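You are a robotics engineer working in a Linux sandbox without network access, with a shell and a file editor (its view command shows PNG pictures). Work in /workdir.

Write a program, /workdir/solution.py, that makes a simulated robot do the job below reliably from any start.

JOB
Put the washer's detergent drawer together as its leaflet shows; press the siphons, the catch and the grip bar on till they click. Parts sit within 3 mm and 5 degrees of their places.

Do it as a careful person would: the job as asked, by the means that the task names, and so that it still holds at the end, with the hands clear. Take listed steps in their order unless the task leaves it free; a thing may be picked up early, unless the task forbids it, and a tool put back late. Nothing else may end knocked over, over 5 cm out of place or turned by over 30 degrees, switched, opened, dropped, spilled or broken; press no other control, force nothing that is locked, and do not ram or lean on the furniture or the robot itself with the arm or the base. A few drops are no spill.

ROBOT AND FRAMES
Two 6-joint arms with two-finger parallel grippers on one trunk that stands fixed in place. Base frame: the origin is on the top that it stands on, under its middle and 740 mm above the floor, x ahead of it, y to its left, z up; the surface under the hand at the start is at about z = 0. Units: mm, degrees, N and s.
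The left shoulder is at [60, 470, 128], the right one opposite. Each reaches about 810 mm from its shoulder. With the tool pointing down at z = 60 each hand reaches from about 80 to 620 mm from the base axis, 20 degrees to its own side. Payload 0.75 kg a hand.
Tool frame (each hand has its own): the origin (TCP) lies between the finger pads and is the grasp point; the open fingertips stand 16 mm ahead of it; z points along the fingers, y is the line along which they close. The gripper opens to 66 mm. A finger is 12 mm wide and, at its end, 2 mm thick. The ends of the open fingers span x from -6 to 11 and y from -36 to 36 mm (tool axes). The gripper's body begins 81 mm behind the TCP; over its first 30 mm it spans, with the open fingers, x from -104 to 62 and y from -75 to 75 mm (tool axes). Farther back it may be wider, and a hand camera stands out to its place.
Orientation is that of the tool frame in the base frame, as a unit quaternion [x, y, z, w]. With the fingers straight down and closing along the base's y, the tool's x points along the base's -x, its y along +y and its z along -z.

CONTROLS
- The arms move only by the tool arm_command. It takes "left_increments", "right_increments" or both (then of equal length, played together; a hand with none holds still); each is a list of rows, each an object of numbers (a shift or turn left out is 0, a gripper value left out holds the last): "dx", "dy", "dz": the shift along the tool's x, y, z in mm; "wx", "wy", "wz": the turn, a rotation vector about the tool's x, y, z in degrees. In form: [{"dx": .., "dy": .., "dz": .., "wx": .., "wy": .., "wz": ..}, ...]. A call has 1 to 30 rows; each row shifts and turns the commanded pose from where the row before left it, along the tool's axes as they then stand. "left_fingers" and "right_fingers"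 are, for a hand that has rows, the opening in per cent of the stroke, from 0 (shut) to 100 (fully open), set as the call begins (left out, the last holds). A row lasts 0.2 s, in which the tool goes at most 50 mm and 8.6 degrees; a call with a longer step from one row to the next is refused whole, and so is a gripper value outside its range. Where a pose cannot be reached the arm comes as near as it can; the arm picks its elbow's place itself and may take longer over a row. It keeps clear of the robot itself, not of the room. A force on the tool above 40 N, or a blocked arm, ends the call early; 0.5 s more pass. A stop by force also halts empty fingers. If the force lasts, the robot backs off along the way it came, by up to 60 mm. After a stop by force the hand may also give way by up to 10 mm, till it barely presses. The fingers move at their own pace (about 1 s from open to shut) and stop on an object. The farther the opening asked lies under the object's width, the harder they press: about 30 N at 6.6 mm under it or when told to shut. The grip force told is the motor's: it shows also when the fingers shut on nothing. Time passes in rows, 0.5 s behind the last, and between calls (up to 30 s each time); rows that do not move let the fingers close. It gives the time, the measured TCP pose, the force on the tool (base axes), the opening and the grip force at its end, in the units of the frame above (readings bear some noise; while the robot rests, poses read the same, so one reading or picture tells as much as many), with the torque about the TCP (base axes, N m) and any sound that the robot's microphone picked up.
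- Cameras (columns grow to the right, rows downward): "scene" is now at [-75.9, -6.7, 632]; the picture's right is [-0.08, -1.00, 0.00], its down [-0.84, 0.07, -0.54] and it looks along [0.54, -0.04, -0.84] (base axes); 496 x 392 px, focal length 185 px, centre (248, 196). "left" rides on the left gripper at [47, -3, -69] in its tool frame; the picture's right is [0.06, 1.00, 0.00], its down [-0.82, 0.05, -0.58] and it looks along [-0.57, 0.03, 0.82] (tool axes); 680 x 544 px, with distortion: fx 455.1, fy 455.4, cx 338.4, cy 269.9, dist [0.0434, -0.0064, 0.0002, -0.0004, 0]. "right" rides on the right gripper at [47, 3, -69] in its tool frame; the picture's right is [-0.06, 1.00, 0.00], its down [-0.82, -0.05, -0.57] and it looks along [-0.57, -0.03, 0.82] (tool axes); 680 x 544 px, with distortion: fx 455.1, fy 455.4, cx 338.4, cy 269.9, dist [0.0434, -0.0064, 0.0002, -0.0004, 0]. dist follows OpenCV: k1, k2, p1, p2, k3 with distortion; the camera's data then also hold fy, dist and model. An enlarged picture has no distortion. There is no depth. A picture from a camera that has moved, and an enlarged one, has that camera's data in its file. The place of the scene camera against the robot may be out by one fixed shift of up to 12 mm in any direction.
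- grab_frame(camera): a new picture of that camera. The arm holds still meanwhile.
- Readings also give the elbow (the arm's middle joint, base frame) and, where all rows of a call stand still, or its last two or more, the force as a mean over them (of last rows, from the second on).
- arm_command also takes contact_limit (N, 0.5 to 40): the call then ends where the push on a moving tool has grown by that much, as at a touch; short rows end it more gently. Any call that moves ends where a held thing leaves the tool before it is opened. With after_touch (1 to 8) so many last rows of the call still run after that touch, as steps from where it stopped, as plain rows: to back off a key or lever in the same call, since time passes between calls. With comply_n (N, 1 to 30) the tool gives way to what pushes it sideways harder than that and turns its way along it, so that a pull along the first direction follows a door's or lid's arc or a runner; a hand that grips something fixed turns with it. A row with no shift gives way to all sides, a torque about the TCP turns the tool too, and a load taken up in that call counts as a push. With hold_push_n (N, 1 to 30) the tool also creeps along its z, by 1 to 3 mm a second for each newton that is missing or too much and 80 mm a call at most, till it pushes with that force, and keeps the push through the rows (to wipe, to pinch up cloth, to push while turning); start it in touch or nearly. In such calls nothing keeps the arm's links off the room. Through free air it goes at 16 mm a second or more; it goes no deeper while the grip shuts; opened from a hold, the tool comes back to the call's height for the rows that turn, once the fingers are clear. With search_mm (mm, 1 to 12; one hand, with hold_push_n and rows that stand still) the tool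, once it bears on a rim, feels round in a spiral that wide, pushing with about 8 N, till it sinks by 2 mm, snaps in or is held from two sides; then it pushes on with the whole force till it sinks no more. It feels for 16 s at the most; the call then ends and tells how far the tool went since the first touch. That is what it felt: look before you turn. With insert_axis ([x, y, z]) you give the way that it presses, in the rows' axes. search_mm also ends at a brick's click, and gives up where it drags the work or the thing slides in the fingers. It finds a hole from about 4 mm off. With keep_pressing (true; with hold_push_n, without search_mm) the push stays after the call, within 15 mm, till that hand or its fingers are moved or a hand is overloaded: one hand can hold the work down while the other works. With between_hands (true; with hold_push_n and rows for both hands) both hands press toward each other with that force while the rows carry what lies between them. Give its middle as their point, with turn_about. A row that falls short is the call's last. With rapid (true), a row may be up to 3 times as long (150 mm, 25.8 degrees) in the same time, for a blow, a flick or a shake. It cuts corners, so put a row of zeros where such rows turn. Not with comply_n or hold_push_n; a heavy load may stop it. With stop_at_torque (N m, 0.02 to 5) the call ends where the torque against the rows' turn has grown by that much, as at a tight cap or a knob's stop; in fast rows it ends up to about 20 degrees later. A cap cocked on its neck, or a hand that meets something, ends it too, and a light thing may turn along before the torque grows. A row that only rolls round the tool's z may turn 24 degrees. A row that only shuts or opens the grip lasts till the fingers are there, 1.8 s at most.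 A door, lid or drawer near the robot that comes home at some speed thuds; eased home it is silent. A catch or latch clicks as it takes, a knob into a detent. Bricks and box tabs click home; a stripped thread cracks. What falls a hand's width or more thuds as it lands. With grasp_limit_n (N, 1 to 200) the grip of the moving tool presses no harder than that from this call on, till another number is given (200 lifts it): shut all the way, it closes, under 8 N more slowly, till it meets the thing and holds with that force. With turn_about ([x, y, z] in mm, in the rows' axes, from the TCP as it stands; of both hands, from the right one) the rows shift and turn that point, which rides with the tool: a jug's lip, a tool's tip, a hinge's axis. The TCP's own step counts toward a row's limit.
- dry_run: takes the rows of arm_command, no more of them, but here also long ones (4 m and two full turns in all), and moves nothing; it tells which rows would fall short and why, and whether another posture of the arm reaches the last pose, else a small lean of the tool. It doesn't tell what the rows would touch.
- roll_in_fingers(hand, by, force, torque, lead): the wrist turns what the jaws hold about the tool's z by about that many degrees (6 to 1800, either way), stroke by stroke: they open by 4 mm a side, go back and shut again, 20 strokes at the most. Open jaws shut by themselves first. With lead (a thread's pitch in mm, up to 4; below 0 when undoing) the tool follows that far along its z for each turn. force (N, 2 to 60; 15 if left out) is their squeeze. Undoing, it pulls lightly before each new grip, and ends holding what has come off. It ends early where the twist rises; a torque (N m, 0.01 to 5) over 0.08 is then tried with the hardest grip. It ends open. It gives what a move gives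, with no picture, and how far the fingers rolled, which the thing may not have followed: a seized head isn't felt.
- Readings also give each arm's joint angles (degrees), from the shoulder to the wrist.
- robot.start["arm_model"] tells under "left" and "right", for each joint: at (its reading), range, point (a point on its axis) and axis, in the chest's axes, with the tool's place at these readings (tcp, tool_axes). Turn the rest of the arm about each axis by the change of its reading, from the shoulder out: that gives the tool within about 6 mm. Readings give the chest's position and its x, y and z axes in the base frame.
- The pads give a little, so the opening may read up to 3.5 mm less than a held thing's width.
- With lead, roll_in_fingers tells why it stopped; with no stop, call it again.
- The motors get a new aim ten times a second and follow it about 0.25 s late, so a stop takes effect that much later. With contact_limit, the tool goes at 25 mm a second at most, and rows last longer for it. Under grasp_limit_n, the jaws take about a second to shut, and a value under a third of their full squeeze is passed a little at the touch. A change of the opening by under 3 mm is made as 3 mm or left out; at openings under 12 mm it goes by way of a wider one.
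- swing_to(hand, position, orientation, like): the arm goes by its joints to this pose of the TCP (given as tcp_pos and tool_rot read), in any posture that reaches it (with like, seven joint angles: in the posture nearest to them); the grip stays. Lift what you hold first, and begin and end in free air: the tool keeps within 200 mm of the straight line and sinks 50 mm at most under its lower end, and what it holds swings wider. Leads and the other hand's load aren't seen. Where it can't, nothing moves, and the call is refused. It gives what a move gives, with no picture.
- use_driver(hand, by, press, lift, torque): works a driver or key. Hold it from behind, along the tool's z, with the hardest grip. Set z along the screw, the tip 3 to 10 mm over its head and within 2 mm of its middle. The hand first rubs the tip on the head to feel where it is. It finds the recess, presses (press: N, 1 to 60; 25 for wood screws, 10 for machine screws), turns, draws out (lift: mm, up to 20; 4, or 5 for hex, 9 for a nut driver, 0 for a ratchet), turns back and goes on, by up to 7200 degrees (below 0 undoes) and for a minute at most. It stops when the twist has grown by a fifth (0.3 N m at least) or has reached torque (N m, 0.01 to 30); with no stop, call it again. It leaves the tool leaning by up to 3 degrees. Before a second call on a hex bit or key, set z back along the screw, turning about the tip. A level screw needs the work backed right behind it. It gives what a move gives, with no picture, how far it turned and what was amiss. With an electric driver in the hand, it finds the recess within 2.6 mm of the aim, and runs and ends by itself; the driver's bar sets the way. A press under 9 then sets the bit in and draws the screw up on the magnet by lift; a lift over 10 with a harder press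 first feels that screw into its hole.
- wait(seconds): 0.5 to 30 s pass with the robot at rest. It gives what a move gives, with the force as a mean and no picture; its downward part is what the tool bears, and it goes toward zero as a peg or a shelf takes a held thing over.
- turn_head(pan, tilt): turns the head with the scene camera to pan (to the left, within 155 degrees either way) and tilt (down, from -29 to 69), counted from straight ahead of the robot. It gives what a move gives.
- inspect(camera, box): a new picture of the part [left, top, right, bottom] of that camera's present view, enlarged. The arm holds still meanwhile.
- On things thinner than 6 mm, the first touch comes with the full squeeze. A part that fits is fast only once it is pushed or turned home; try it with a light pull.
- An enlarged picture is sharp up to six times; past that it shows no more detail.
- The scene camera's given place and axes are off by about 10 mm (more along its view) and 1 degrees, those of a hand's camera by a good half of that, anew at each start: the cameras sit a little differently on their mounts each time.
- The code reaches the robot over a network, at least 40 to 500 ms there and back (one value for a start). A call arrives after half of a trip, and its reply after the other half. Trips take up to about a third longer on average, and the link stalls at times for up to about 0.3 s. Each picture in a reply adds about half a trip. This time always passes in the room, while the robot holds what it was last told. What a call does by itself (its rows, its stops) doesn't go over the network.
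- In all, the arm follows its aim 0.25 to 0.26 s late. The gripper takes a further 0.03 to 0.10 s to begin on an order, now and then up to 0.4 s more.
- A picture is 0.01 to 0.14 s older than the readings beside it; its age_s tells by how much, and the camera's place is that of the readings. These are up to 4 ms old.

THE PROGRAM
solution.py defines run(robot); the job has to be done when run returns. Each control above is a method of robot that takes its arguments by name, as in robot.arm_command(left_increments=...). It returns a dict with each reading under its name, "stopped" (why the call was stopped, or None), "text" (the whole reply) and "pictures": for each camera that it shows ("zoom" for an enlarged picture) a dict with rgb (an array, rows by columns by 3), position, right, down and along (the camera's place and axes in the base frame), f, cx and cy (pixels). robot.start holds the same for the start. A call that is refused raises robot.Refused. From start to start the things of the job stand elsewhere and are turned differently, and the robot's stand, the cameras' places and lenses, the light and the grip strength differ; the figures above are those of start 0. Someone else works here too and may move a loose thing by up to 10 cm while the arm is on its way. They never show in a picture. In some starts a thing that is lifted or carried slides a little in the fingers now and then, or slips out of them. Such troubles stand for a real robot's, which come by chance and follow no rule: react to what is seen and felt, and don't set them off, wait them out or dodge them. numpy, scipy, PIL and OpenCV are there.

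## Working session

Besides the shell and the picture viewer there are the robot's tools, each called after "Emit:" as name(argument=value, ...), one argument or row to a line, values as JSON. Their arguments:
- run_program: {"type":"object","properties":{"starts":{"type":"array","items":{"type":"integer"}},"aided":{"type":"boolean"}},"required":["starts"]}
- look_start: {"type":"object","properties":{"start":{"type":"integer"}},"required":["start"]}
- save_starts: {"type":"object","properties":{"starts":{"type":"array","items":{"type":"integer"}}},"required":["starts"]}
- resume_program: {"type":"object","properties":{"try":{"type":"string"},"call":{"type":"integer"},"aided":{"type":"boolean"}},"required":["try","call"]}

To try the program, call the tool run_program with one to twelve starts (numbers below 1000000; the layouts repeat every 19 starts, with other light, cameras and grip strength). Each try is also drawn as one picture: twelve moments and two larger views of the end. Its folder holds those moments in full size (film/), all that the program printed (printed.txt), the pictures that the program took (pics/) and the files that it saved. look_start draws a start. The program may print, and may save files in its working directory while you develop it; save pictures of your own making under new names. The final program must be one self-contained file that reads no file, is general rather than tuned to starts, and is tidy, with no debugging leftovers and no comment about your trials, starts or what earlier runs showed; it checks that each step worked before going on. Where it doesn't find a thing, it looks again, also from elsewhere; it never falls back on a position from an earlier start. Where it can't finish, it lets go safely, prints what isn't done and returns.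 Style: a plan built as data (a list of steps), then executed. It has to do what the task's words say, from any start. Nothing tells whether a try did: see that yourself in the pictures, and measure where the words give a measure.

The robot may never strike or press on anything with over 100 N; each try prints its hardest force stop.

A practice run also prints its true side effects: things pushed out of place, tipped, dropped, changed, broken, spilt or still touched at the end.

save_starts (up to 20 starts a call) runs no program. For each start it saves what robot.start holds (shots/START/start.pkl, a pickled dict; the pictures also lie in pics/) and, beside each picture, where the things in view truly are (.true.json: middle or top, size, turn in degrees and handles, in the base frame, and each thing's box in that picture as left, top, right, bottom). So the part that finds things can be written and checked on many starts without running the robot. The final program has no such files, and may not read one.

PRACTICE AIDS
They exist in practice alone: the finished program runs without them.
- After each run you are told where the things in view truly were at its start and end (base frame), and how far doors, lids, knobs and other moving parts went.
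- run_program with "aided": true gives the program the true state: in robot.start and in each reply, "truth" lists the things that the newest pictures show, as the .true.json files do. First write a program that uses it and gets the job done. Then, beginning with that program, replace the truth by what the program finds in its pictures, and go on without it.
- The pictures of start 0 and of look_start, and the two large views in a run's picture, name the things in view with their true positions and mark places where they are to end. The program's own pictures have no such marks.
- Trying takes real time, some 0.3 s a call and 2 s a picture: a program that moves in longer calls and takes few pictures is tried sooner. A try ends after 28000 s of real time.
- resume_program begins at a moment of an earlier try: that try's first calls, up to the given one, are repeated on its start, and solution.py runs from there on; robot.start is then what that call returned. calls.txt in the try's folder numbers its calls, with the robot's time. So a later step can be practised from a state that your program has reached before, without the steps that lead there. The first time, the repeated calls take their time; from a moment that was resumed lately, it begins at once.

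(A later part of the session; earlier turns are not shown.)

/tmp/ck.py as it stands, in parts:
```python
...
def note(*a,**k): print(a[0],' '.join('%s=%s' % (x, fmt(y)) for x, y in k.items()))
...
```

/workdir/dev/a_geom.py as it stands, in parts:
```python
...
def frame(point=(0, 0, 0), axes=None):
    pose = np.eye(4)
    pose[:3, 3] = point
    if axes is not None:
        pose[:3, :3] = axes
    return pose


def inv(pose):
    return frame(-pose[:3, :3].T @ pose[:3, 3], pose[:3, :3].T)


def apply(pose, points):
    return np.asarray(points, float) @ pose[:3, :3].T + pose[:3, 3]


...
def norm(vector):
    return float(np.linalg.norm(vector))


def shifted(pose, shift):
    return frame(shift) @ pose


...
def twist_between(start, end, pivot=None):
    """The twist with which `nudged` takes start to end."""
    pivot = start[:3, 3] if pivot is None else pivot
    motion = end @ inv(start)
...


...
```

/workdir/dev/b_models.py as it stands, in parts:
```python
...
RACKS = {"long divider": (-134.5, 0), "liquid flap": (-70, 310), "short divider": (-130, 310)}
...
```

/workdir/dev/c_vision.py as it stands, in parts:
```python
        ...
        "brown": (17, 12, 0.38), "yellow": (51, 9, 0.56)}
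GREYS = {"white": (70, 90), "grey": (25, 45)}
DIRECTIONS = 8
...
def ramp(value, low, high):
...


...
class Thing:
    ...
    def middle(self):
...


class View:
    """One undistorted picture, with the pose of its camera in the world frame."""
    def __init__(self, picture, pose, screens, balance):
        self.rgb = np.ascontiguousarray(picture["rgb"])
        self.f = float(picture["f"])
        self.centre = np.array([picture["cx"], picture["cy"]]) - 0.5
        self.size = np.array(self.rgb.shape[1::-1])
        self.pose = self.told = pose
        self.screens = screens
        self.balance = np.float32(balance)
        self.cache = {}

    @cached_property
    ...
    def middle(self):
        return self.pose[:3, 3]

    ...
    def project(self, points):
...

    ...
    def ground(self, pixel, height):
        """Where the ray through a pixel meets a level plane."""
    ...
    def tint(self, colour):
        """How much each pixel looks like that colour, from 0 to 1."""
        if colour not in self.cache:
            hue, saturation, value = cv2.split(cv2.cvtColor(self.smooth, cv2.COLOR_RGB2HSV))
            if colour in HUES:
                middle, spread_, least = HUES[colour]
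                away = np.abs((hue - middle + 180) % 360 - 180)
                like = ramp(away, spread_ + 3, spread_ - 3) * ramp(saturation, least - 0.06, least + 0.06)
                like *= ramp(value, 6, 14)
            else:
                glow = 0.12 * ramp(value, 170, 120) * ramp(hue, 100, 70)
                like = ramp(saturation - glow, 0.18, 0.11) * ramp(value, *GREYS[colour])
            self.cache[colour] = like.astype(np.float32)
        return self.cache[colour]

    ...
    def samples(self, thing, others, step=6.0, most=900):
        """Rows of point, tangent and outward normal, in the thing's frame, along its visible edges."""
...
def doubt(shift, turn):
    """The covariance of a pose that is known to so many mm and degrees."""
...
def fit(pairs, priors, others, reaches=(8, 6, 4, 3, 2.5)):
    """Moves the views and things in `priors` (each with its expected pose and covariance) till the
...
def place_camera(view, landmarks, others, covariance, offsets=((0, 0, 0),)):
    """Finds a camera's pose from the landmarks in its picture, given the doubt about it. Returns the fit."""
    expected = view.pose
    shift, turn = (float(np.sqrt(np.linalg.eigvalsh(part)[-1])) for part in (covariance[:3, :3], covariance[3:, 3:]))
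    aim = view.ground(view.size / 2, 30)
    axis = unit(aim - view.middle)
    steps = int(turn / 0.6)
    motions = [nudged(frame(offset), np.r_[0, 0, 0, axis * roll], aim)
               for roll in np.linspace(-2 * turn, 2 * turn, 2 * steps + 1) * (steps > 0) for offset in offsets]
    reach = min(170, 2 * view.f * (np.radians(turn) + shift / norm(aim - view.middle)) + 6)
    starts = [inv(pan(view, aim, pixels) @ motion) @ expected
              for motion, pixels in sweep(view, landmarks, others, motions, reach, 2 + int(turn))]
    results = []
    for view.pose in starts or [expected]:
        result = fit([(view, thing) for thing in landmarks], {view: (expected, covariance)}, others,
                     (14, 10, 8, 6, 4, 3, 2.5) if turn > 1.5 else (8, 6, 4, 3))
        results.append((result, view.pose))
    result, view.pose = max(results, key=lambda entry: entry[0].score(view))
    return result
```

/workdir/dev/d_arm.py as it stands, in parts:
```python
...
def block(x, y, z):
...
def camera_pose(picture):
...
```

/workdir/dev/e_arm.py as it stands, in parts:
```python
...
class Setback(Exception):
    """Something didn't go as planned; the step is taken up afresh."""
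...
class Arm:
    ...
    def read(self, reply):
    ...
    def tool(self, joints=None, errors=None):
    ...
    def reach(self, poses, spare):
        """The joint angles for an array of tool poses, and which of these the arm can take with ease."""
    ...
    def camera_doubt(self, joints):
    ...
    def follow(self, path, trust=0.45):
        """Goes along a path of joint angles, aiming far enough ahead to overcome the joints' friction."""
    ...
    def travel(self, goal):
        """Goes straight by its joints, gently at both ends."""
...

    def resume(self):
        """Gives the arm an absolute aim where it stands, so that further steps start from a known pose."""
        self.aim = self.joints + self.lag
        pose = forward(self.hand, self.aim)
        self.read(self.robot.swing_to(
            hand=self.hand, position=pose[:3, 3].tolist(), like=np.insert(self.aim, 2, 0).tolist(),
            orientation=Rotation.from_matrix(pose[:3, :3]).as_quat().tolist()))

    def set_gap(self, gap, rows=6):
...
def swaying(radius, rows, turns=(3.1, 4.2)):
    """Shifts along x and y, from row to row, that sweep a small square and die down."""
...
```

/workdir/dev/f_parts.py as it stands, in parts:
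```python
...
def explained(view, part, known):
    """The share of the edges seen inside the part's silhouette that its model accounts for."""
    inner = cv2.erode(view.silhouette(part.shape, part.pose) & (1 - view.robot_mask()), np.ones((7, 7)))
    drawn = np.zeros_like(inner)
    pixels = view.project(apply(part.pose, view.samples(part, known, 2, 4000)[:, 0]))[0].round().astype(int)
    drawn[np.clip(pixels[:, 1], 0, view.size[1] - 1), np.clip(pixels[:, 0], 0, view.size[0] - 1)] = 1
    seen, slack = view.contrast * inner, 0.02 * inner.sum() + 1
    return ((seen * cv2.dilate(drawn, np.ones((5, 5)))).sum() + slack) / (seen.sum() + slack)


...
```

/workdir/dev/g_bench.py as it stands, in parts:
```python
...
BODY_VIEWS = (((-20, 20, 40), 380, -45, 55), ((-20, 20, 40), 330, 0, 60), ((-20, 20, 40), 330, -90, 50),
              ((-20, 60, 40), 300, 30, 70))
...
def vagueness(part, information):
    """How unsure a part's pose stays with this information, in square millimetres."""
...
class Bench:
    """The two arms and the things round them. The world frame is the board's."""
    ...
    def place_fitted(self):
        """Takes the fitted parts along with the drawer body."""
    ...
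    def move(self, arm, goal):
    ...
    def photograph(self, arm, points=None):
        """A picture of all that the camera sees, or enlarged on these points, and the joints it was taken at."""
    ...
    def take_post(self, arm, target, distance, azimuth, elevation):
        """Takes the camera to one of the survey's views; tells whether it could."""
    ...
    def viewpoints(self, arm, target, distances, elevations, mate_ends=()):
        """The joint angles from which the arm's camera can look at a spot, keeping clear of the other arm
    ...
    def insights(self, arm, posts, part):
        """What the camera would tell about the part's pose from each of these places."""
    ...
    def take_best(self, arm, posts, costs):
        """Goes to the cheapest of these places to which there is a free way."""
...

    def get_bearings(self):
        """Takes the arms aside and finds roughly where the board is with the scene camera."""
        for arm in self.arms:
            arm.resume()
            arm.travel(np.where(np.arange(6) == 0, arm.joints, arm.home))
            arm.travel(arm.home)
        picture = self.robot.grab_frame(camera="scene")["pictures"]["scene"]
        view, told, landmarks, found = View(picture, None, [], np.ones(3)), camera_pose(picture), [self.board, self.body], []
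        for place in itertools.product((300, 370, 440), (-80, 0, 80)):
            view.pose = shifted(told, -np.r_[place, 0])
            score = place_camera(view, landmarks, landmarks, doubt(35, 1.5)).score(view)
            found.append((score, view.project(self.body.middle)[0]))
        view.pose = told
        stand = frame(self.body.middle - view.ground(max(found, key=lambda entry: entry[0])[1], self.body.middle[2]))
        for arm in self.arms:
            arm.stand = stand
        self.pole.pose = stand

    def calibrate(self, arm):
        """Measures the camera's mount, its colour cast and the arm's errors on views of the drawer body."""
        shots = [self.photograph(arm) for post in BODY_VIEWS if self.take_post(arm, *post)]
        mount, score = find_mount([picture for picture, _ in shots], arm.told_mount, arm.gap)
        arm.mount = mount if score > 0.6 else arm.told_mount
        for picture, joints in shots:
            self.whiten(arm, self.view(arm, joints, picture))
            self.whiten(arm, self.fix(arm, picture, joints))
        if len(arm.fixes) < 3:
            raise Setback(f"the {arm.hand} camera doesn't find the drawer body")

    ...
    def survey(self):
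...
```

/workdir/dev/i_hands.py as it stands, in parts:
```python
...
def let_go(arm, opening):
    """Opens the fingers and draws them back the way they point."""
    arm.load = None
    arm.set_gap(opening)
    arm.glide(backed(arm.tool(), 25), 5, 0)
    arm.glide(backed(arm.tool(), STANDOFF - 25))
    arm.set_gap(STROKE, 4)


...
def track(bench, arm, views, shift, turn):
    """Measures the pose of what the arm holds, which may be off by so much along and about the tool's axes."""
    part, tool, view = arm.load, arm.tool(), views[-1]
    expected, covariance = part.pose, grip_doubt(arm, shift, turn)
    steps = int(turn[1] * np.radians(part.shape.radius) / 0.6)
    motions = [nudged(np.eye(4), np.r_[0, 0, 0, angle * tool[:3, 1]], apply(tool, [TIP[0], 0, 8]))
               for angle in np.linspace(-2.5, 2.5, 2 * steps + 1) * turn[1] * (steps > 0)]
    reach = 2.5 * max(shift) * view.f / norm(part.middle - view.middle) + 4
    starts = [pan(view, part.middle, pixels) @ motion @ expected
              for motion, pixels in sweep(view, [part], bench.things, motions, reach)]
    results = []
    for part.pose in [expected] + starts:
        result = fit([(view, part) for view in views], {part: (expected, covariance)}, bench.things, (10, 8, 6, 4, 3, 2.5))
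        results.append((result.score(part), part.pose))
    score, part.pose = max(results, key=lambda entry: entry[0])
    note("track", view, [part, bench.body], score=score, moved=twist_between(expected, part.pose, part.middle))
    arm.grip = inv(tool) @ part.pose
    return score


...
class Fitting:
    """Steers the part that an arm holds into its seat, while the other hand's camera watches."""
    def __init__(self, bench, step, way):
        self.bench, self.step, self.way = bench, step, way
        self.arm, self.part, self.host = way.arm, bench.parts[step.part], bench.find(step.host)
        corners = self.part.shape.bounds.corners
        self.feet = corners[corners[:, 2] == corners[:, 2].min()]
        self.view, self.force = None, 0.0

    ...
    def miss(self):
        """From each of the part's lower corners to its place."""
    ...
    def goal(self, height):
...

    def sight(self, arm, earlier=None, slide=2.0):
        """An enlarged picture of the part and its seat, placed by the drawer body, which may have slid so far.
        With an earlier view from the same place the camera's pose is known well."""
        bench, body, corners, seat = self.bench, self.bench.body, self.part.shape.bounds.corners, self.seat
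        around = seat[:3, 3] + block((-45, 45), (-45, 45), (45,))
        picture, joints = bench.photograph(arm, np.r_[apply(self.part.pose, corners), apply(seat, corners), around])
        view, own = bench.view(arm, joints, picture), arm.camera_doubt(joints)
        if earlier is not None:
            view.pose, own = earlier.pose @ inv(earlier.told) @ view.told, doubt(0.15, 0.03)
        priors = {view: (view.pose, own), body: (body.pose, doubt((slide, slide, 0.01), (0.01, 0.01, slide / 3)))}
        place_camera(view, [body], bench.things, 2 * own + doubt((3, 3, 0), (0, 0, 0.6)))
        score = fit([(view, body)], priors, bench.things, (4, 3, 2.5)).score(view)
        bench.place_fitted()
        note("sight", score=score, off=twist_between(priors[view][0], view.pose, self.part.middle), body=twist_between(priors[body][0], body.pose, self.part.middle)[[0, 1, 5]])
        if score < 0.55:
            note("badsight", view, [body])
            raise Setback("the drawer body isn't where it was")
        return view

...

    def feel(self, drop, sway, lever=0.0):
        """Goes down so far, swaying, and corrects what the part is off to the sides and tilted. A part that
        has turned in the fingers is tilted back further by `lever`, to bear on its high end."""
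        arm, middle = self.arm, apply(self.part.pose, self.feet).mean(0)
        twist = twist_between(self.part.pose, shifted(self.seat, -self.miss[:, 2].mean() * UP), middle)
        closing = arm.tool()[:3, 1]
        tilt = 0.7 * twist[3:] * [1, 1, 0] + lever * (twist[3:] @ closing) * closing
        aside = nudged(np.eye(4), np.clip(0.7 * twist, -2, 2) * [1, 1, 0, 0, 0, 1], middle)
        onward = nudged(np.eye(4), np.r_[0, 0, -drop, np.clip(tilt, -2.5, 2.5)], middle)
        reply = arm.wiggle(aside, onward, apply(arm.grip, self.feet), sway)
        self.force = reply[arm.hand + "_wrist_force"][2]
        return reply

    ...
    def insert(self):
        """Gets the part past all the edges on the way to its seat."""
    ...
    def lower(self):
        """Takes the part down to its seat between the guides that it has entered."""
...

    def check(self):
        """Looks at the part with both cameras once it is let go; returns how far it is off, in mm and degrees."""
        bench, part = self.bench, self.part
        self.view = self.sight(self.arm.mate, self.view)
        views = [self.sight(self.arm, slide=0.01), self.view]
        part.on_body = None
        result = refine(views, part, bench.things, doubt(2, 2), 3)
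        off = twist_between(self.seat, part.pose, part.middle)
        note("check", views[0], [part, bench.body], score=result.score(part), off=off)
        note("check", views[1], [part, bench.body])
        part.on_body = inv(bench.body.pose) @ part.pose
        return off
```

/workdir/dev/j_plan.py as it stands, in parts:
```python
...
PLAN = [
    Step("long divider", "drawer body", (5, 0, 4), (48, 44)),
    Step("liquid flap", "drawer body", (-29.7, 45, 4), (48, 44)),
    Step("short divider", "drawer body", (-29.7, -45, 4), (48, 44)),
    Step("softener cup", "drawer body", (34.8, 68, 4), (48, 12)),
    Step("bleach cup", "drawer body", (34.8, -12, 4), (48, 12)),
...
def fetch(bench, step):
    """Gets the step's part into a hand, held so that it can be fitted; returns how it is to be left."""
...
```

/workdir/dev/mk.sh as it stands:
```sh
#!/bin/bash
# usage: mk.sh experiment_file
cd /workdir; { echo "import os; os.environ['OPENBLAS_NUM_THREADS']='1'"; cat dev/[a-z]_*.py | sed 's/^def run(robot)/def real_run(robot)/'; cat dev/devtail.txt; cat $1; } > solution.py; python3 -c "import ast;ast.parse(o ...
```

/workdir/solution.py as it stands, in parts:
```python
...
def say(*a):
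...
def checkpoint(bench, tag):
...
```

View /tmp/m.png

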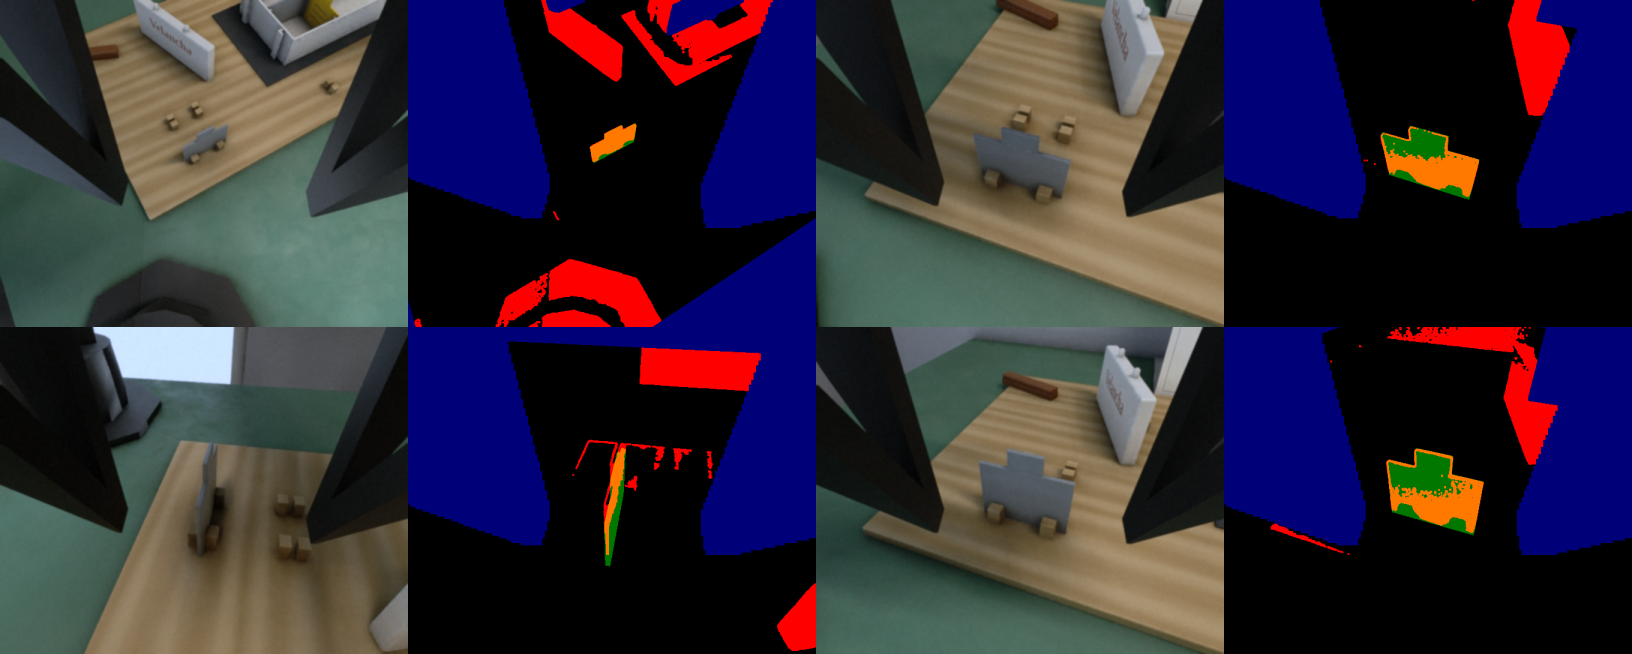

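```bash
cd /workdir; cp -r dev /tmp/dev_bak1; python3 - <<'EOF'
import re
def sub(path, old, new, cnt=1):
    s=open(path).read(); assert s.count(old)>=1, (path, old[:60]); open(path,'w').write(s.replace(old,new,cnt))
sub('dev/c_vision.py','''GREYS = {"white": (70, 90), "grey": (25, 45)}''','''# The brightness from which on a pale colour counts, and how bluish it may look.
GREYS = {"white": (70, 90, 0.02), "grey": (25, 45, 0.1)}''')
sub('dev/c_vision.py','''                glow = 0.12 * ramp(value, 170, 120) * ramp(hue, 100, 70)
                like = ramp(saturation - glow, 0.18, 0.11) * ramp(value, *GREYS[colour])''','''                dark, light, bluish = GREYS[colour]
                glow = 0.12 * ramp(value, 170, 120) * ramp(hue, 100, 70) + bluish * ramp(np.abs(hue - 208), 40, 20)
                like = ramp(saturation - glow, 0.18, 0.11) * ramp(value, dark, light)''')
sub('dev/c_vision.py','''        self.balance = np.float32(balance)
''','''        self.balance = np.float32(balance)
        self.score = 1.0
''')
sub('dev/c_vision.py','''reach, 2 + int(turn))]''','''reach, 2 + int(turn) + len(offsets) // 3)]''')
sub('dev/f_parts.py','''    """The share of the edges seen inside the part's silhouette that its model accounts for."""''','''    """The share of the edges seen inside the part's silhouette that it or a rack accounts for."""''')
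sub('dev/f_parts.py','''    pixels = view.project(apply(part.pose, view.samples(part, known, 2, 4000)[:, 0]))[0].round().astype(int)
    drawn[np.clip(pixels[:, 1], 0, view.size[1] - 1), np.clip(pixels[:, 0], 0, view.size[0] - 1)] = 1
''','''    for thing in [part] + [thing for thing in known if thing.name == "board" and part.name in RACKS]:
        pixels = view.project(apply(thing.pose, view.samples(thing, known, 2, 4000)[:, 0]))[0].round().astype(int)
        drawn[np.clip(pixels[:, 1], 0, view.size[1] - 1), np.clip(pixels[:, 0], 0, view.size[0] - 1)] = 1
''')
s=open('dev/g_bench.py').read()
a=s.index('    def get_bearings(self):'); b=s.index('    def calibrate(self, arm):')
s=s[:a]+'''    def set_stand(self, shift):
        """Takes it that the robot's base frame has its origin there."""
        for arm in self.arms:
            arm.stand = self.pole.pose = frame(shift * np.array([1, 1, 0]))

    def find_board(self, view, places, covariance):
        """Places a picture by the board, from several guesses at the camera's shift. Returns the score."""
        landmarks, best = [self.board, self.body], (0.0, view.pose)
        for place in places:
            view.pose = shifted(view.told, np.r_[place, 0])
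            score = place_camera(view, landmarks, landmarks, covariance).score(view)
            best = max(best, (score, view.pose), key=lambda entry: entry[0])
            if score > 0.8:
                break
        score, view.pose = best
        return score

    def get_bearings(self):
        """Takes the arms aside and finds the board: roughly with the scene camera, then with a hand's."""
        for arm in self.arms:
            arm.resume()
            arm.travel(np.where(np.arange(6) == 0, arm.joints, arm.home))
            arm.travel(arm.home)
        picture = self.robot.grab_frame(camera="scene")["pictures"]["scene"]
        view = View(picture, camera_pose(picture), [], np.ones(3))
        self.find_board(view, itertools.product((-300, -370, -440), (-80, 0, 80)), doubt(35, 1.5))
        pixel, by_size = view.project(self.body.middle)[0], view.middle - view.told[:3, 3]
        view.pose = view.told
        self.set_stand((by_size + self.body.middle - view.ground(pixel, self.body.middle[2])) / 2)
        for arm, post in itertools.product(self.arms, BODY_VIEWS):
            if self.take_post(arm, *post):
                picture, joints = self.photograph(arm)
                view = self.view(arm, joints, picture)
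                score = self.find_board(view, itertools.product((0, 55, -55), repeat=2), doubt(25, 4))
                note("bearings", view, [self.board, self.body], score=score, stand=arm.stand[:2, 3], shift=view.middle - view.told[:3, 3])
                if score > 0.66:
                    return self.set_stand(arm.stand[:3, 3] + view.middle - view.told[:3, 3])
        raise Setback("the drawer body is nowhere to be seen")

'''+s[b:]
open('dev/g_bench.py','w').write(s)

s=open('dev/i_hands.py').read()
a=s.index('    def sight(self, arm, earlier'); b=s.index('    def feel(self')
s=s[:a]+'''    def sight(self, arm):
        """An enlarged picture of the part and its seat, placed by the drawer body as that was last seen.
        Returns it with the pose at which its camera was expected and the doubt about that."""
        bench, corners, seat = self.bench, self.part.shape.bounds.corners, self.seat
        around = seat[:3, 3] + block((-50, 50), (-50, 50), (45,))
        picture, joints = bench.photograph(arm, np.r_[apply(self.part.pose, corners), apply(seat, corners), around])
        view, own, earlier = bench.view(arm, joints, picture), arm.camera_doubt(joints), self.views.get(arm)
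        if earlier is not None:
            view.pose, view.score = earlier.pose @ inv(earlier.told) @ view.told, earlier.score
            own = own * min(1, 0.15 + norm(view.middle - earlier.middle) / 20) ** 2
        expected, loose = view.pose, 2 * own + doubt((2.5, 2.5, 0), (0, 0, 0.6))
        score = fit([(view, bench.body)], {view: (expected, loose)}, bench.things, (6, 4, 3)).score(view)
        if score < view.score - 0.04:
            nearby, view.pose = view.pose, expected
            shifts = [(x, y, 0) for x, y in itertools.product((-4, 0, 4), repeat=2)]
            if place_camera(view, [bench.body], bench.things, loose, shifts).score(view) < score + 0.03:
                view.pose = nearby
        self.views[arm] = view
        return view, (expected, own)

    def look(self):
        """Takes a picture with each hand and finds from both where the drawer body has slid to."""
        bench, body = self.bench, self.bench.body
        priors = dict(self.sight(arm) for arm in (self.arm, self.arm.mate))
        views, priors[body] = list(priors), (body.pose, doubt((2, 2, 0.01), (0.01, 0.01, 0.7)))
        result = fit([(view, body) for view in views], priors, bench.things, (4, 3, 2.5))
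        bench.place_fitted()
        for view in views:
            view.score = result.score(view)
        note("sight", score=[v.score for v in views], own=twist_between(priors[views[0]][0], views[0].pose, self.part.middle), mate=twist_between(priors[views[1]][0], views[1].pose, self.part.middle)[:3], body=twist_between(priors[body][0], body.pose, self.part.middle)[[0, 1, 5]])
        if result.score(body) < 0.45:
            for view in views: note("badsight", view, [body])
            raise Setback("the drawer body isn't where it was")
        return views

    def see(self, shift=(1, 0.6, 1), turn=(0.4, 1.5, 0.4)):
        """Measures the held part against its seat; it may have moved in the fingers by so much."""
        score = track(self.bench, self.arm, self.look(), shift, turn)
        note("  at", miss=self.miss[[0, 3]].ravel(), pressed=self.arm.tool()[2, 3] - self.arm.tool(self.arm.aim - self.arm.lag)[2, 3], force=self.force)
        if score < 0.35:
            raise Setback(f"the {self.part.name} isn't seen in the hand")

    def post_watcher(self):
        """Takes the other hand's camera to where it adds most to the holding hand's own."""
        bench, arm, part = self.bench, self.arm, self.part
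        now, distance = (arm.joints, part.pose), max(200, 2.2 * part.shape.radius)
        seated = arm.reach(self.goal(0), 0)[0], self.seat
        posts = bench.viewpoints(arm.mate, (part.middle + apply(self.seat, part.shape.middle)) / 2,
                                 (distance, distance + 60), (24, 36, 50), (now[0], seated[0]))
        costs = np.zeros(len(posts))
        for (arm.joints, part.pose), weight in ((seated, 0.3), (now, 1)):
            own = 0.3 * bench.insights(arm, [arm.joints], part)[0]
            costs += [weight * vagueness(part, own + more) for more in bench.insights(arm.mate, posts, part)]
        bench.take_best(arm.mate, posts, costs)

    def measure(self):
        """The first look at the held part over its seat, and at the part that it goes on."""
        bench, host = self.bench, self.host
        self.post_watcher()
        self.see((2.5, 2, 2.5), (1.5, 5, 1.5))
        if host is not bench.body:
            was = host.pose
            result = fit([(view, host) for view in self.views.values()], {host: (host.pose, doubt(0.7, 0.5))},
                         bench.things, (8, 6, 4, 3, 2.5))
            host.on_body = inv(bench.body.pose) @ host.pose
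            for view in self.views.values(): note("host", view, [host], score=result.score(host), moved=twist_between(was, host.pose, self.seat[:3, 3]))

'''+s[b:]
a=s.index('    def check(self):')
s=s[:a]+'''    def check(self):
        """Looks at the part with both cameras once it is let go; returns how far it is off, in mm and degrees."""
        bench, part = self.bench, self.part
        part.on_body = inv(bench.body.pose) @ part.pose
        views = self.look()
        part.on_body = None
        result = fit([(view, part) for view in views], {part: (part.pose, doubt(2, 2))}, bench.things, (12, 8, 6, 4, 3, 2.5))
        off = twist_between(self.seat, part.pose, part.middle)
        note("check", views[0], [part, bench.body], score=result.score(part), off=off)
        note("check", views[1], [part, bench.body])
        part.on_body = inv(bench.body.pose) @ part.pose
        return off
'''
s=s.replace("self.view, self.force = None, 0.0","self.views, self.force = {}, 0.0")
s=s.replace('''    note("track", view, [part, bench.body], score=score, moved=twist_between(expected, part.pose, part.middle))
''','''    for v in views: note("track", v, [part, bench.body], score=score, moved=twist_between(expected, part.pose, part.middle))
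''')
s=s.replace('''    arm.load = None
    arm.set_gap(opening)
''','''    arm.load = None
    arm.relax()
    arm.set_gap(opening)
''')
open('dev/i_hands.py','w').write(s)
sub('dev/e_arm.py','''    def resume(self):''','''    def relax(self):
        """Takes the aim back to where the arm stands, so that it neither presses nor springs."""
        self.follow([self.joints], 0)

    def resume(self):''')
EOF
cat > /tmp/step.txt <<'EOF'
def do_step(b, step):
    say('STEP', step.part)
    f = Fitting(b, step, fetch(b, step)); f.insert(); arm = f.arm
    if step.clicks:
        checkpoint(b, 'in_' + step.part.replace(' ', '_'))
        if f.height > 11: f.feel(f.height - 8, swaying(0.8, 12))
        for n in range(14):
            r = f.feel(2, swaying(0, 3))
            say('press h %.1f' % f.height, 'F', r[arm.hand + '_wrist_force'], [k for k in r if k not in ('text',) and 'left' not in k and 'right' not in k] if n == 0 else '')
            if 'click' in r['text'] or r[arm.hand + '_wrist_force'][2] > 32: say(r['text'][-300:]); break
        f.see()
    else:
        f.lower()
    let_go(arm, f.way.opening)
    f.check()
    b.move(arm, arm.home)
    checkpoint(b, step.part.replace(' ', '_'))
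EOF
cat /tmp/step.txt > /tmp/x7.txt; cat >> /tmp/x7.txt <<'EOF'
def dev_run(robot):
    b = Bench(robot); b.survey(); checkpoint(b, 'survey')
    for step in PLAN: do_step(b, step)
EOF
dev/mk.sh /tmp/x7.txt; grep CHECKP runs/027_start[17]/dev.txt
```

```text
runs/027_start1/dev.txt:[41 116s] CHECKPOINT survey call 41 cpu 22
runs/027_start1/dev.txt:[82 217s] CHECKPOINT long_divider call 82 cpu 29
runs/027_start7/dev.txt:[41 112s] CHECKPOINT survey call 41 cpu 24
runs/027_start7/dev.txt:[82 208s] CHECKPOINT long_divider call 82 cpu 32
```

Emit:
run_program(
  starts=[1,2,5,7],
)

```text
start 1: the program ran to its end; ended at 869 s after 364 calls; force stops 0; side effects: none; picture: runs/028_start1/film.png
truly, at the start (base frame, mm): long divider middle [251.0, 0.0, 33.0], turned -90.0 degrees; short divider middle [259.0, 310.0, 40.0], turned -90.0 degrees; liquid flap middle [319.0, 310.0, 40.0], turned -90.0 degrees; softener cup middle [555.0, -363.0, 38.0], turned -173.0 degrees; bleach cup middle [384.0, -230.0, 39.0], turned -90.0 degrees; front panel middle [411.0, 398.0, 46.0], turned 93.0 degrees; softener siphon middle [437.0, -467.0, 13.0], turned 87.0 degrees; bleach siphon middle [461.0, -405.0, 16.0], turned -38.0 degrees; release catch middle [323.0, -272.0, 18.0], turned 178.0 degrees; grip bar middle [555.0, 291.0, 15.0], turned -104.0 degrees; drawer body middle [389.0, 4.0, 37.0], turned -90.0 degrees; detergent drawer board middle [379.0, 10.0, 12.0], turned -90.0 degrees; detergent drawer leaflet middle [649.0, 10.0, 133.0], turned -90.0 degrees
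truly, at the end (base frame, mm): long divider middle [393.0, -3.0, 39.0], turned -90.0 degrees; softener cup middle [426.0, 66.0, 45.0], turned -90.0 degrees; bleach cup middle [426.0, -14.0, 45.0], turned -90.0 degrees; front panel middle [411.0, 398.0, 46.0], turned 93.0 degrees; softener siphon middle [426.0, 66.0, 51.0], turned -127.0 degrees; bleach siphon middle [461.0, -405.0, 16.0], turned -38.0 degrees; release catch middle [323.0, -272.0, 18.0], turned 178.0 degrees; grip bar middle [556.0, 291.0, 15.0], turned -104.0 degrees; detergent drawer board middle [379.0, 10.0, 12.0], turned -90.0 degrees; drawer body middle [390.0, 0.0, 37.0], turned -90.0 degrees; detergent drawer leaflet middle [649.0, 10.0, 133.0], turned -90.0 degrees; new impeller middle [239.0, -770.0, 13.0], turned -90.0 degrees
Traceback (most recent call last):
  File "solution.py", line 2036, in run
    try: dev_run(robot)
         ~~~~~~~^^^^^^^
  File "solution.py", line 2058, in dev_run
    for step in PLAN: do_step(b, step)
                      ~~~~~~~^^^^^^^^^
  File "solution.py", line 2041, in do_step
    f = Fitting(b, step, fetch(b, step)); f.insert(); arm = f.arm
                         ~~~~~^^^^^^^^^
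  File "solution.py", line 1960, in fetch
    bench.locate(part)
    ~~~~~~~~~~~~^^^^^^
  File "solution.py", line 1550, in locate
    raise Setback(f"the {part.name} can't be made out")
<run_path>.Setback: the bleach siphon can't be made out

start 2: the program ran to its end; ended at 611 s after 266 calls; force stops 0; side effects: none; picture: runs/028_start2/film.png
truly, at the start (base frame, mm): long divider middle [251.0, 0.0, 33.0], turned -90.0 degrees; short divider middle [259.0, 310.0, 40.0], turned -90.0 degrees; liquid flap middle [319.0, 310.0, 40.0], turned -90.0 degrees; softener cup middle [357.0, -397.0, 39.0], turned 151.0 degrees; bleach cup middle [384.0, -230.0, 39.0], turned -90.0 degrees; front panel middle [432.0, 262.0, 46.0], turned -72.0 degrees; softener siphon middle [479.0, -253.0, 22.0], turned -71.0 degrees; bleach siphon middle [505.0, -376.0, 22.0], turned -70.0 degrees; release catch middle [175.0, -49.0, 9.0], turned -143.0 degrees; grip bar middle [494.0, 388.0, 17.0], turned 158.0 degrees; drawer body middle [389.0, 3.0, 37.0], turned -90.0 degrees; detergent drawer board middle [379.0, 10.0, 12.0], turned -90.0 degrees; detergent drawer leaflet middle [649.0, 10.0, 133.0], turned -90.0 degrees
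truly, at the end (base frame, mm): long divider middle [393.0, -1.0, 39.0], turned -90.0 degrees; short divider middle [360.0, -47.0, 46.0], turned 0.0 degrees; liquid flap middle [362.0, 43.0, 46.0], turned 0.0 degrees; softener cup middle [426.0, 67.0, 45.0], turned 90.0 degrees; bleach cup middle [384.0, -230.0, 39.0], turned -90.0 degrees; front panel middle [433.0, 262.0, 46.0], turned -72.0 degrees; softener siphon middle [479.0, -253.0, 22.0], turned -71.0 degrees; bleach siphon middle [505.0, -376.0, 22.0], turned -70.0 degrees; release catch middle [175.0, -49.0, 9.0], turned -143.0 degrees; grip bar middle [494.0, 388.0, 17.0], turned 158.0 degrees; drawer body middle [390.0, 2.0, 37.0], turned -90.0 degrees; detergent drawer board middle [379.0, 10.0, 12.0], turned -90.0 degrees; detergent drawer leaflet middle [649.0, 10.0, 133.0], turned -90.0 degrees
Traceback (most recent call last):
  File "solution.py", line 2036, in run
    try: dev_run(robot)
         ~~~~~~~^^^^^^^
  File "solution.py", line 2058, in dev_run
    for step in PLAN: do_step(b, step)
                      ~~~~~~~^^^^^^^^^
  File "solution.py", line 2041, in do_step
    f = Fitting(b, step, fetch(b, step)); f.insert(); arm = f.arm
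                         ~~~~~^^^^^^^^^
  File "solution.py", line 1964, in fetch
    take(bench, part, way)
    ~~~~^^^^^^^^^^^^^^^^^^
  File "solution.py", line 1696, in take
    raise Setback(f"the {part.name} isn't where it was")
<run_path>.Setback: the bleach cup isn't where it was

start 5: the program ran to its end; ended at 309 s after 109 calls; force stops 0; side effects: none; picture: runs/028_start5/film.png
truly, at the start (base frame, mm): long divider middle [251.0, 0.0, 33.0], turned -90.0 degrees; short divider middle [259.0, 310.0, 40.0], turned -90.0 degrees; liquid flap middle [319.0, 310.0, 40.0], turned -90.0 degrees; softener cup middle [477.0, -269.0, 39.0], turned 30.0 degrees; bleach cup middle [353.0, -413.0, 36.0], turned -2.0 degrees; front panel middle [456.0, 416.0, 46.0], turned -137.0 degrees; softener siphon middle [535.0, -365.0, 22.0], turned 101.0 degrees; bleach siphon middle [352.0, -310.0, 22.0], turned -109.0 degrees; release catch middle [303.0, -282.0, 18.0], turned 32.0 degrees; grip bar middle [532.0, 289.0, 17.0], turned 155.0 degrees; drawer body middle [389.0, 4.0, 37.0], turned -90.0 degrees; detergent drawer board middle [379.0, 10.0, 12.0], turned -90.0 degrees; detergent drawer leaflet middle [649.0, 10.0, 133.0], turned -90.0 degrees
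truly, at the end (base frame, mm): long divider middle [392.0, -1.0, 39.0], turned -90.0 degrees; short divider middle [259.0, 310.0, 40.0], turned -90.0 degrees; liquid flap middle [319.0, 310.0, 40.0], turned -90.0 degrees; softener cup middle [477.0, -269.0, 39.0], turned 30.0 degrees; bleach cup middle [353.0, -414.0, 36.0], turned -2.0 degrees; front panel middle [456.0, 416.0, 46.0], turned -137.0 degrees; softener siphon middle [535.0, -365.0, 22.0], turned 101.0 degrees; bleach siphon middle [352.0, -310.0, 22.0], turned -109.0 degrees; release catch middle [303.0, -282.0, 18.0], turned 32.0 degrees; grip bar middle [532.0, 289.0, 17.0], turned 155.0 degrees; drawer body middle [390.0, 2.0, 37.0], turned -90.0 degrees; detergent drawer board middle [379.0, 10.0, 12.0], turned -90.0 degrees; detergent drawer leaflet middle [649.0, 10.0, 133.0], turned -90.0 degrees
Traceback (most recent call last):
  File "solution.py", line 2036, in run
    try: dev_run(robot)
         ~~~~~~~^^^^^^^
  File "solution.py", line 2058, in dev_run
    for step in PLAN: do_step(b, step)
                      ~~~~~~~^^^^^^^^^
  File "solution.py", line 2041, in do_step
    f = Fitting(b, step, fetch(b, step)); f.insert(); arm = f.arm
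                         ~~~~~^^^^^^^^^
  File "solution.py", line 1960, in fetch
    bench.locate(part)
    ~~~~~~~~~~~~^^^^^^
  File "solution.py", line 1550, in locate
    raise Setback(f"the {part.name} can't be made out")
<run_path>.Setback: the liquid flap can't be made out

start 7: the program ran to its end; ended at 818 s after 365 calls; force stops 0; side effects: none; picture: runs/028_start7/film.png
truly, at the start (base frame, mm): long divider middle [201.0, 0.0, 33.0], turned -90.0 degrees; short divider middle [209.0, 310.0, 40.0], turned -90.0 degrees; liquid flap middle [269.0, 310.0, 40.0], turned -90.0 degrees; softener cup middle [424.0, -230.0, 39.0], turned -90.0 degrees; bleach cup middle [342.0, -271.0, 39.0], turned -163.0 degrees; front panel middle [306.0, 406.0, 46.0], turned 107.0 degrees; softener siphon middle [324.0, -416.0, 16.0], turned -66.0 degrees; bleach siphon middle [457.0, -381.0, 22.0], turned -30.0 degrees; drawer body middle [339.0, 4.0, 37.0], turned -90.0 degrees; detergent drawer board middle [329.0, 10.0, 12.0], turned -90.0 degrees; detergent drawer leaflet middle [602.0, 37.0, 133.0], turned -90.0 degrees
truly, at the end (base frame, mm): long divider middle [343.0, 0.0, 39.0], turned -90.0 degrees; short divider middle [311.0, -46.0, 46.0], turned 180.0 degrees; liquid flap middle [311.0, 45.0, 46.0], turned -180.0 degrees; bleach cup middle [376.0, -12.0, 45.0], turned -90.0 degrees; front panel middle [306.0, 406.0, 46.0], turned 107.0 degrees; bleach siphon middle [466.0, -387.0, 22.0], turned -34.0 degrees; detergent drawer leaflet middle [602.0, 37.0, 133.0], turned -90.0 degrees; drawer body middle [340.0, 3.0, 37.0], turned -90.0 degrees; detergent drawer board middle [329.0, 10.0, 12.0], turned -90.0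 degrees; new impeller middle [189.0, -770.0, 13.0], turned -90.0 degrees
Traceback (most recent call last):
  File "solution.py", line 2036, in run
    try: dev_run(robot)
         ~~~~~~~^^^^^^^
  File "solution.py", line 2058, in dev_run
    for step in PLAN: do_step(b, step)
                      ~~~~~~~^^^^^^^^^
  File "solution.py", line 2041, in do_step
    f = Fitting(b, step, fetch(b, step)); f.insert(); arm = f.arm
                         ~~~~~^^^^^^^^^
  File "solution.py", line 1964, in fetch
    take(bench, part, way)
    ~~~~^^^^^^^^^^^^^^^^^^
  File "solution.py", line 1708, in take
    raise Setback(f"the fingers didn't close on the {part.name} as they should")
<run_path>.Setback: the fingers didn't close on the bleach siphon as they should
```

```bash
cd /workdir; cat > dev/lg.sh <<'EOF'
#!/bin/bash
# usage: lg.sh run_dir [from-pattern]
awk -v p="${2:-.}" '$0~p{f=1} f' /workdir/runs/$1/dev.txt | grep -v "_fix\|_track\|^ *File\|^  *~\|^    \|_check $\|sight score\|_scan\|lifted\|CHECKP" | cut -c1-${3:-150}
EOF
chmod +x dev/lg.sh; dev/lg.sh 028_start1 "STEP long"
```

```text
[43 121s] STEP long divider
[45 125s] v027_locate score=0.76 moved=[0.19 -0.67 -0.62 -0.12 -0.46 -0.06] at=[-137.4 -0.67 32.4] tilt=0.48
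[47 132s] v029_locate score=0.77 moved=[-0.33 1.22 -0.11 0.03 -0.22 0.06] at=[-137.7 0.54 32.3] tilt=0.69
[47 132s] plan part=long divider hand=left final=True leans=(30.09 30.00) width=3 joints=[46.2 34.5 76.5 29.9 51.0 -55.3]
[49 140s] v031_pregrasp score=0.88 n=187 moved=[-0.02 0.62 -0.16 -0.01 0.00 -0.05]
[54 151s] gripped gap=1.90 width=3 miss=[0.86 0.04 -0.36 0.10 0.10 0.13] after=[-0.48 0.54 -0.05 0.09 0.09 0.13]
[62 171s]   at miss=[-0.26 -0.05 -62.4 1.67 -0.12 -63.3] pressed=9.04 force=0.00
[66 176s]   at miss=[0.14 -0.32 -53.8 -0.60 -0.30 -53.9] pressed=12.07 force=0.00
[69 184s]   at miss=[-0.18 -1.25 -45.0 0.15 -1.25 -46.7] pressed=7.12 force=-1.10
[72 192s]   at miss=[-0.94 -0.03 -42.6 -1.16 -0.02 -42.3] pressed=7.54 force=1.80
[75 199s]   at miss=[-0.05 -0.71 -38.2 0.33 -0.73 -37.9] pressed=6.34 force=1.30
[78 205s]   at miss=[1.20 1.38 -4.89 0.67 1.43 -0.72] pressed=11.09 force=3.60
[81 209s]   at miss=[-0.10 0.53 -0.36 -0.51 0.55 1.34] pressed=10.62 force=8.50
[88 221s] v046_check score=0.89 off=[0.80 -0.00 -0.18 0.05 -0.39 -0.00]
[89 227s] STEP liquid flap
[91 231s] v049_locate score=0.77 moved=[0.29 -0.05 -0.12 0.13 -0.16 0.01] at=[-69.7 309.9 39.9] tilt=0.20
[93 238s] v051_locate score=0.70 moved=[-0.55 0.39 -0.10 -0.06 0.23 0.00] at=[-70.3 310.3 39.8] tilt=0.10
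[93 238s] plan part=liquid flap hand=left final=True leans=(19.93 20.00) width=3 joints=[60.0 29.6 79.7 -16.2 64.3 -109.7]
[95 242s] v053_pregrasp score=0.87 n=73 moved=[0.10 -0.32 -0.14 -0.01 -0.01 -0.03]
[100 254s] gripped gap=2.20 width=3 miss=[1.09 -0.31 -0.07 0.06 0.00 0.03] after=[1.12 -0.06 0.33 -0.14 0.15 0.16]
[110 283s]   at miss=[2.48 0.45 -63.1 2.47 0.53 -62.6] pressed=7.39 force=0.00
[114 288s]   at miss=[-0.56 -0.33 -50.9 -0.56 -0.32 -50.7] pressed=8.91 force=0.00
[117 296s]   at miss=[0.83 0.33 -43.8 0.83 0.31 -43.8] pressed=5.41 force=2.20
[120 304s]   at miss=[0.59 -0.26 -41.0 0.59 -0.25 -40.7] pressed=5.77 force=-0.30
[123 310s]   at miss=[0.54 -0.46 -1.38 0.54 -0.31 -1.03] pressed=8.00 force=3.60
[126 314s]   at miss=[-0.73 0.01 -0.01 -0.73 0.01 -0.28] pressed=8.90 force=1.30
[133 325s] v066_check score=0.87 off=[0.74 -0.31 0.05 -0.20 0.00 -0.01]
[135 336s] STEP short divider
[137 340s] v069_locate score=0.80 moved=[-0.04 -0.01 0.23 0.07 -0.12 0.05] at=[-130.0 310.0 40.2] tilt=0.14
[139 347s] v071_locate score=0.75 moved=[-0.07 0.13 -0.09 -0.00 0.07 0.05] at=[-130.1 310.1 40.1] tilt=0.08
[139 347s] plan part=short divider hand=left final=True leans=(39.93 39.99) width=3 joints=[70.4 44.2 60.8 -38.1 68.5 -93.1]
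[141 352s] v073_pregrasp score=0.86 n=128 moved=[0.12 -0.24 -0.06 -0.00 -0.02 -0.02]
[145 362s] gripped gap=2.10 width=3 miss=[0.37 -0.10 -1.41 -0.09 -0.17 0.05] after=[0.68 0.28 -0.97 -0.06 0.08 0.15]
[155 398s]   at miss=[2.06 1.83 -62.2 2.08 1.15 -62.8] pressed=-7.55 force=0.00
[159 403s]   at miss=[0.11 0.20 -48.6 0.12 -0.06 -48.5] pressed=8.63 force=0.00
[162 411s]   at miss=[0.10 -0.16 -39.8 0.10 -0.18 -39.8] pressed=2.80 force=3.00
[165 417s]   at miss=[-0.89 0.31 -3.99 -0.88 0.08 -4.31] pressed=7.96 force=2.00
[168 421s]   at miss=[-0.77 0.08 -0.45 -0.76 -0.18 0.01] pressed=9.20 force=6.60
[175 433s] v084_check score=0.88 off=[-0.09 -0.28 -0.16 0.22 0.16 0.10]
[177 444s] STEP softener cup
[179 448s] v087_locate score=0.85 moved=[-1.52 -0.10 3.12 0.24 0.21 -0.41] at=[166.8 -363.3 39.8] tilt=11.71
[181 455s] v089_locate score=0.87 moved=[-0.09 0.07 -1.73 -0.17 -0.07 0.15] at=[166.8 -363.3 38.1] tilt=11.64
[181 455s] plan part=softener cup hand=right final=True leans=(49.65 49.99) width=3 joints=[69.5 46.4 61.4 -60.5 61.5 89.6]
[183 461s] v091_pregrasp score=0.88 n=386 moved=[0.33 -0.35 0.10 -0.11 0.17 0.03]
[190 476s] gripped gap=2.20 width=3 miss=[-0.19 -0.08 0.65 -0.32 -0.18 -0.02] after=[-0.33 -0.70 1.04 -0.04 0.11 0.09]
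[198 498s]   at miss=[0.43 2.30 -64.5 1.64 1.47 -64.9] pressed=10.19 force=0.00
[202 503s]   at miss=[0.62 0.24 -52.9 0.31 0.44 -52.8] pressed=11.49 force=0.00
[205 511s]   at miss=[-0.75 1.19 -45.3 -0.94 1.31 -46.1] pressed=7.84 force=2.60
[208 519s]   at miss=[-0.88 0.64 -42.1 -0.56 0.42 -42.1] pressed=7.75 force=-1.10
[211 525s]   at miss=[0.51 -2.51 -20.2 -0.13 -2.08 -19.9] pressed=12.39 force=2.60
[214 529s]   at miss=[-0.06 -0.02 -13.5 0.30 -0.26 -13.5] pressed=10.96 force=3.00
[217 537s]   at miss=[0.87 1.10 -6.0 0.90 1.08 -6.1] pressed=7.71 force=0.90
[220 541s]   at miss=[-1.11 -0.60 -1.25 -1.20 -0.55 -0.80] pressed=9.65 force=1.70
[223 544s]   at miss=[-1.03 -0.56 -0.21 -0.96 -0.61 0.07] pressed=10.32 force=5.00
[230 556s] v110_check score=0.79 off=[0.94 -0.05 -0.23 -0.03 -0.11 0.23]
[231 563s] STEP bleach cup
[233 567s] v113_locate score=0.86 moved=[-0.09 0.75 0.66 0.36 1.11 -0.15] at=[-4.65 -229.6 38.3] tilt=0.14
[235 574s] v115_locate score=0.85 moved=[-0.06 0.19 0.28 -0.09 0.09 -0.02] at=[-4.71 -229.4 38.6] tilt=0.11
[235 574s] plan part=bleach cup hand=right final=True leans=(29.91 29.99) width=3 joints=[60.9 34.8 74.0 -35.8 58.3 -109.2]
[238 582s] v117_pregrasp score=0.83 n=357 moved=[-1.22 0.40 0.30 0.01 0.02 0.09]
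[242 592s] gripped gap=2.20 width=3 miss=[-0.24 -0.28 0.45 0.07 -0.21 -0.15] after=[0.51 -0.52 0.80 0.36 -0.07 0.07]
[249 604s]   at miss=[1.47 -1.54 -60.4 1.29 -1.39 -60.6] pressed=7.48 force=0.00
[253 609s]   at miss=[1.52 1.54 -48.7 1.91 1.19 -49.1] pressed=2.22 force=0.00
[256 616s]   at miss=[-1.02 0.19 -49.6 -0.94 0.12 -49.3] pressed=6.14 force=0.50
[259 624s]   at miss=[0.92 2.20 -45.6 0.92 2.19 -46.1] pressed=3.83 force=-3.00
[262 632s]   at miss=[-0.67 -0.67 -45.7 -0.51 -0.81 -45.5] pressed=7.03 force=0.50
[265 639s]   at miss=[0.36 -0.05 -41.9 0.28 0.02 -41.9] pressed=4.48 force=-1.50
[268 645s]   at miss=[-1.29 -2.76 -21.3 -1.23 -2.83 -20.0] pressed=10.03 force=4.60
[271 649s]   at miss=[0.74 0.78 -9.6 0.70 0.82 -10.0] pressed=5.36 force=-0.80
[274 657s]   at miss=[-0.64 0.47 -5.7 -0.59 0.42 -6.4] pressed=5.18 force=0.70
[277 661s]   at miss=[-0.49 -0.86 -1.92 -0.40 -0.94 -2.32] pressed=8.47 force=3.60
[280 665s]   at miss=[-1.06 -0.86 0.15 -0.93 -0.98 -0.08] pressed=9.07 force=7.20
[287 676s] v140_check score=0.70 off=[1.21 0.93 -0.03 0.09 0.09 0.03]
[289 688s] STEP softener siphon
[291 691s] v143_locate score=0.87 moved=[-1.31 -0.45 3.37 -0.29 0.37 -0.25] at=[47.2 -467.4 13.6] tilt=80.55
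[293 696s] v145_locate score=0.85 moved=[-0.36 -0.29 0.09 -0.06 0.09 0.11] at=[46.8 -467.7 13.7] tilt=80.44
[293 696s] plan part=softener siphon hand=right final=True leans=(40.44 40.00) width=16 joints=[53.2 41.6 65.3 19.1 37.8 -40.3]
[296 706s] v147_pregrasp score=0.87 n=138 moved=[0.02 2.03 -2.01 0.09 -0.11 0.06]
[300 716s] gripped gap=14.70 width=16 miss=[-0.37 0.30 -0.45 0.15 -0.37 0.16] after=[0.95 1.05 -0.40 -0.06 -0.07 0.04]
[309 747s]   at miss=[1.73 0.06 -40.7 1.73 0.06 -40.4] pressed=7.81 force=0.00
[309 747s] v150_host score=0.86 moved=[-0.04 0.08 0.19 0.01 0.57 -0.38]
[309 747s] v151_host score=0.86 moved=[-0.04 0.08 0.19 0.01 0.57 -0.38]
[313 752s]   at miss=[0.28 -0.40 -35.6 0.28 -0.40 -35.6] pressed=9.35 force=0.00
[316 759s]   at miss=[1.12 0.68 -30.0 1.12 0.68 -29.9] pressed=6.84 force=-0.10
[319 767s]   at miss=[0.14 -0.58 -26.7 0.14 -0.58 -26.5] pressed=7.14 force=1.00
[321 774s] press h 11.6 F [1.4, 2.4, 4.1] ['stopped', 'time_s', 'chest position', 'chest axes', 'head pan, tilt', 'pictures']
[322 776s] press h 8.6 F [2.9, 3.0, 2.8] 
[323 777s] press h 5.2 F [4.2, 5.1, 2.4] 
[324 779s] press h 4.1 F [2.7, 2.6, 3.3] 
[325 781s] press h 3.3 F [2.3, 3.1, 4.8] 
[326 783s] press h 3.6 F [-0.2, -1.8, 4.9] 
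[327 785s] press h 3.3 F [2.4, 2.7, 7.9] 
[328 786s] press h 3.4 F [-3.7, -5.3, 7.8] 
[329 788s] press h 3.4 F [-4.1, -2.9, 7.6] 
[330 790s] press h 3.2 F [-6.4, -8.8, 6.5] 
[331 792s] press h 3.2 F [-1.6, -0.9, 8.7] 
[332 794s] press h 3.1 F [-1.9, -1.6, 12.0] 
[333 796s] press h 3.0 F [0.9, 1.5, 13.2] 
[334 798s] press h 2.9 F [-3.0, -5.4, 10.5] 
[336 798s]   at miss=[-0.93 -0.18 -2.71 -0.93 -0.18 -3.21] pressed=29.89 force=10.50
[343 809s] v160_check score=0.87 off=[-0.23 0.85 3.41 -0.09 -0.92 0.00]
[344 815s] STEP bleach siphon
[346 819s] v163_locate score=0.84 moved=[-1.31 0.39 2.13 -0.58 0.12 -0.15] at=[72.2 -405.5 15.7] tilt=109.96
[348 826s] v165_locate score=0.37 moved=[0.11 -0.68 -1.29 1.60 -0.32 0.28] at=[72.3 -406.2 14.4] tilt=111.60
[352 835s] v169_locate score=0.84 moved=[0.56 0.04 -0.07 0.18 -0.05 0.18] at=[73.1 -405.6 14.6] tilt=109.96
[354 842s] v171_locate score=0.37 moved=[-0.81 -0.55 -0.22 1.56 -0.31 0.23] at=[72.3 -406.2 14.4] tilt=111.55
[358 852s] v175_locate score=0.84 moved=[-0.65 0.30 2.06 -0.40 0.09 -0.17] at=[72.3 -405.5 15.6] tilt=109.94
[360 858s] v177_locate score=0.37 moved=[-0.17 -0.28 -0.90 1.62 -0.34 0.73] at=[72.1 -405.8 14.7] tilt=111.59
[364 868s] v181_locate score=0.83 moved=[-0.88 0.39 2.43 0.14 -0.04 0.17] at=[72.3 -405.6 15.5] tilt=109.95
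[364 868s] Traceback (most recent call last):
<run_path>.Setback: the bleach siphon can't be made out
```

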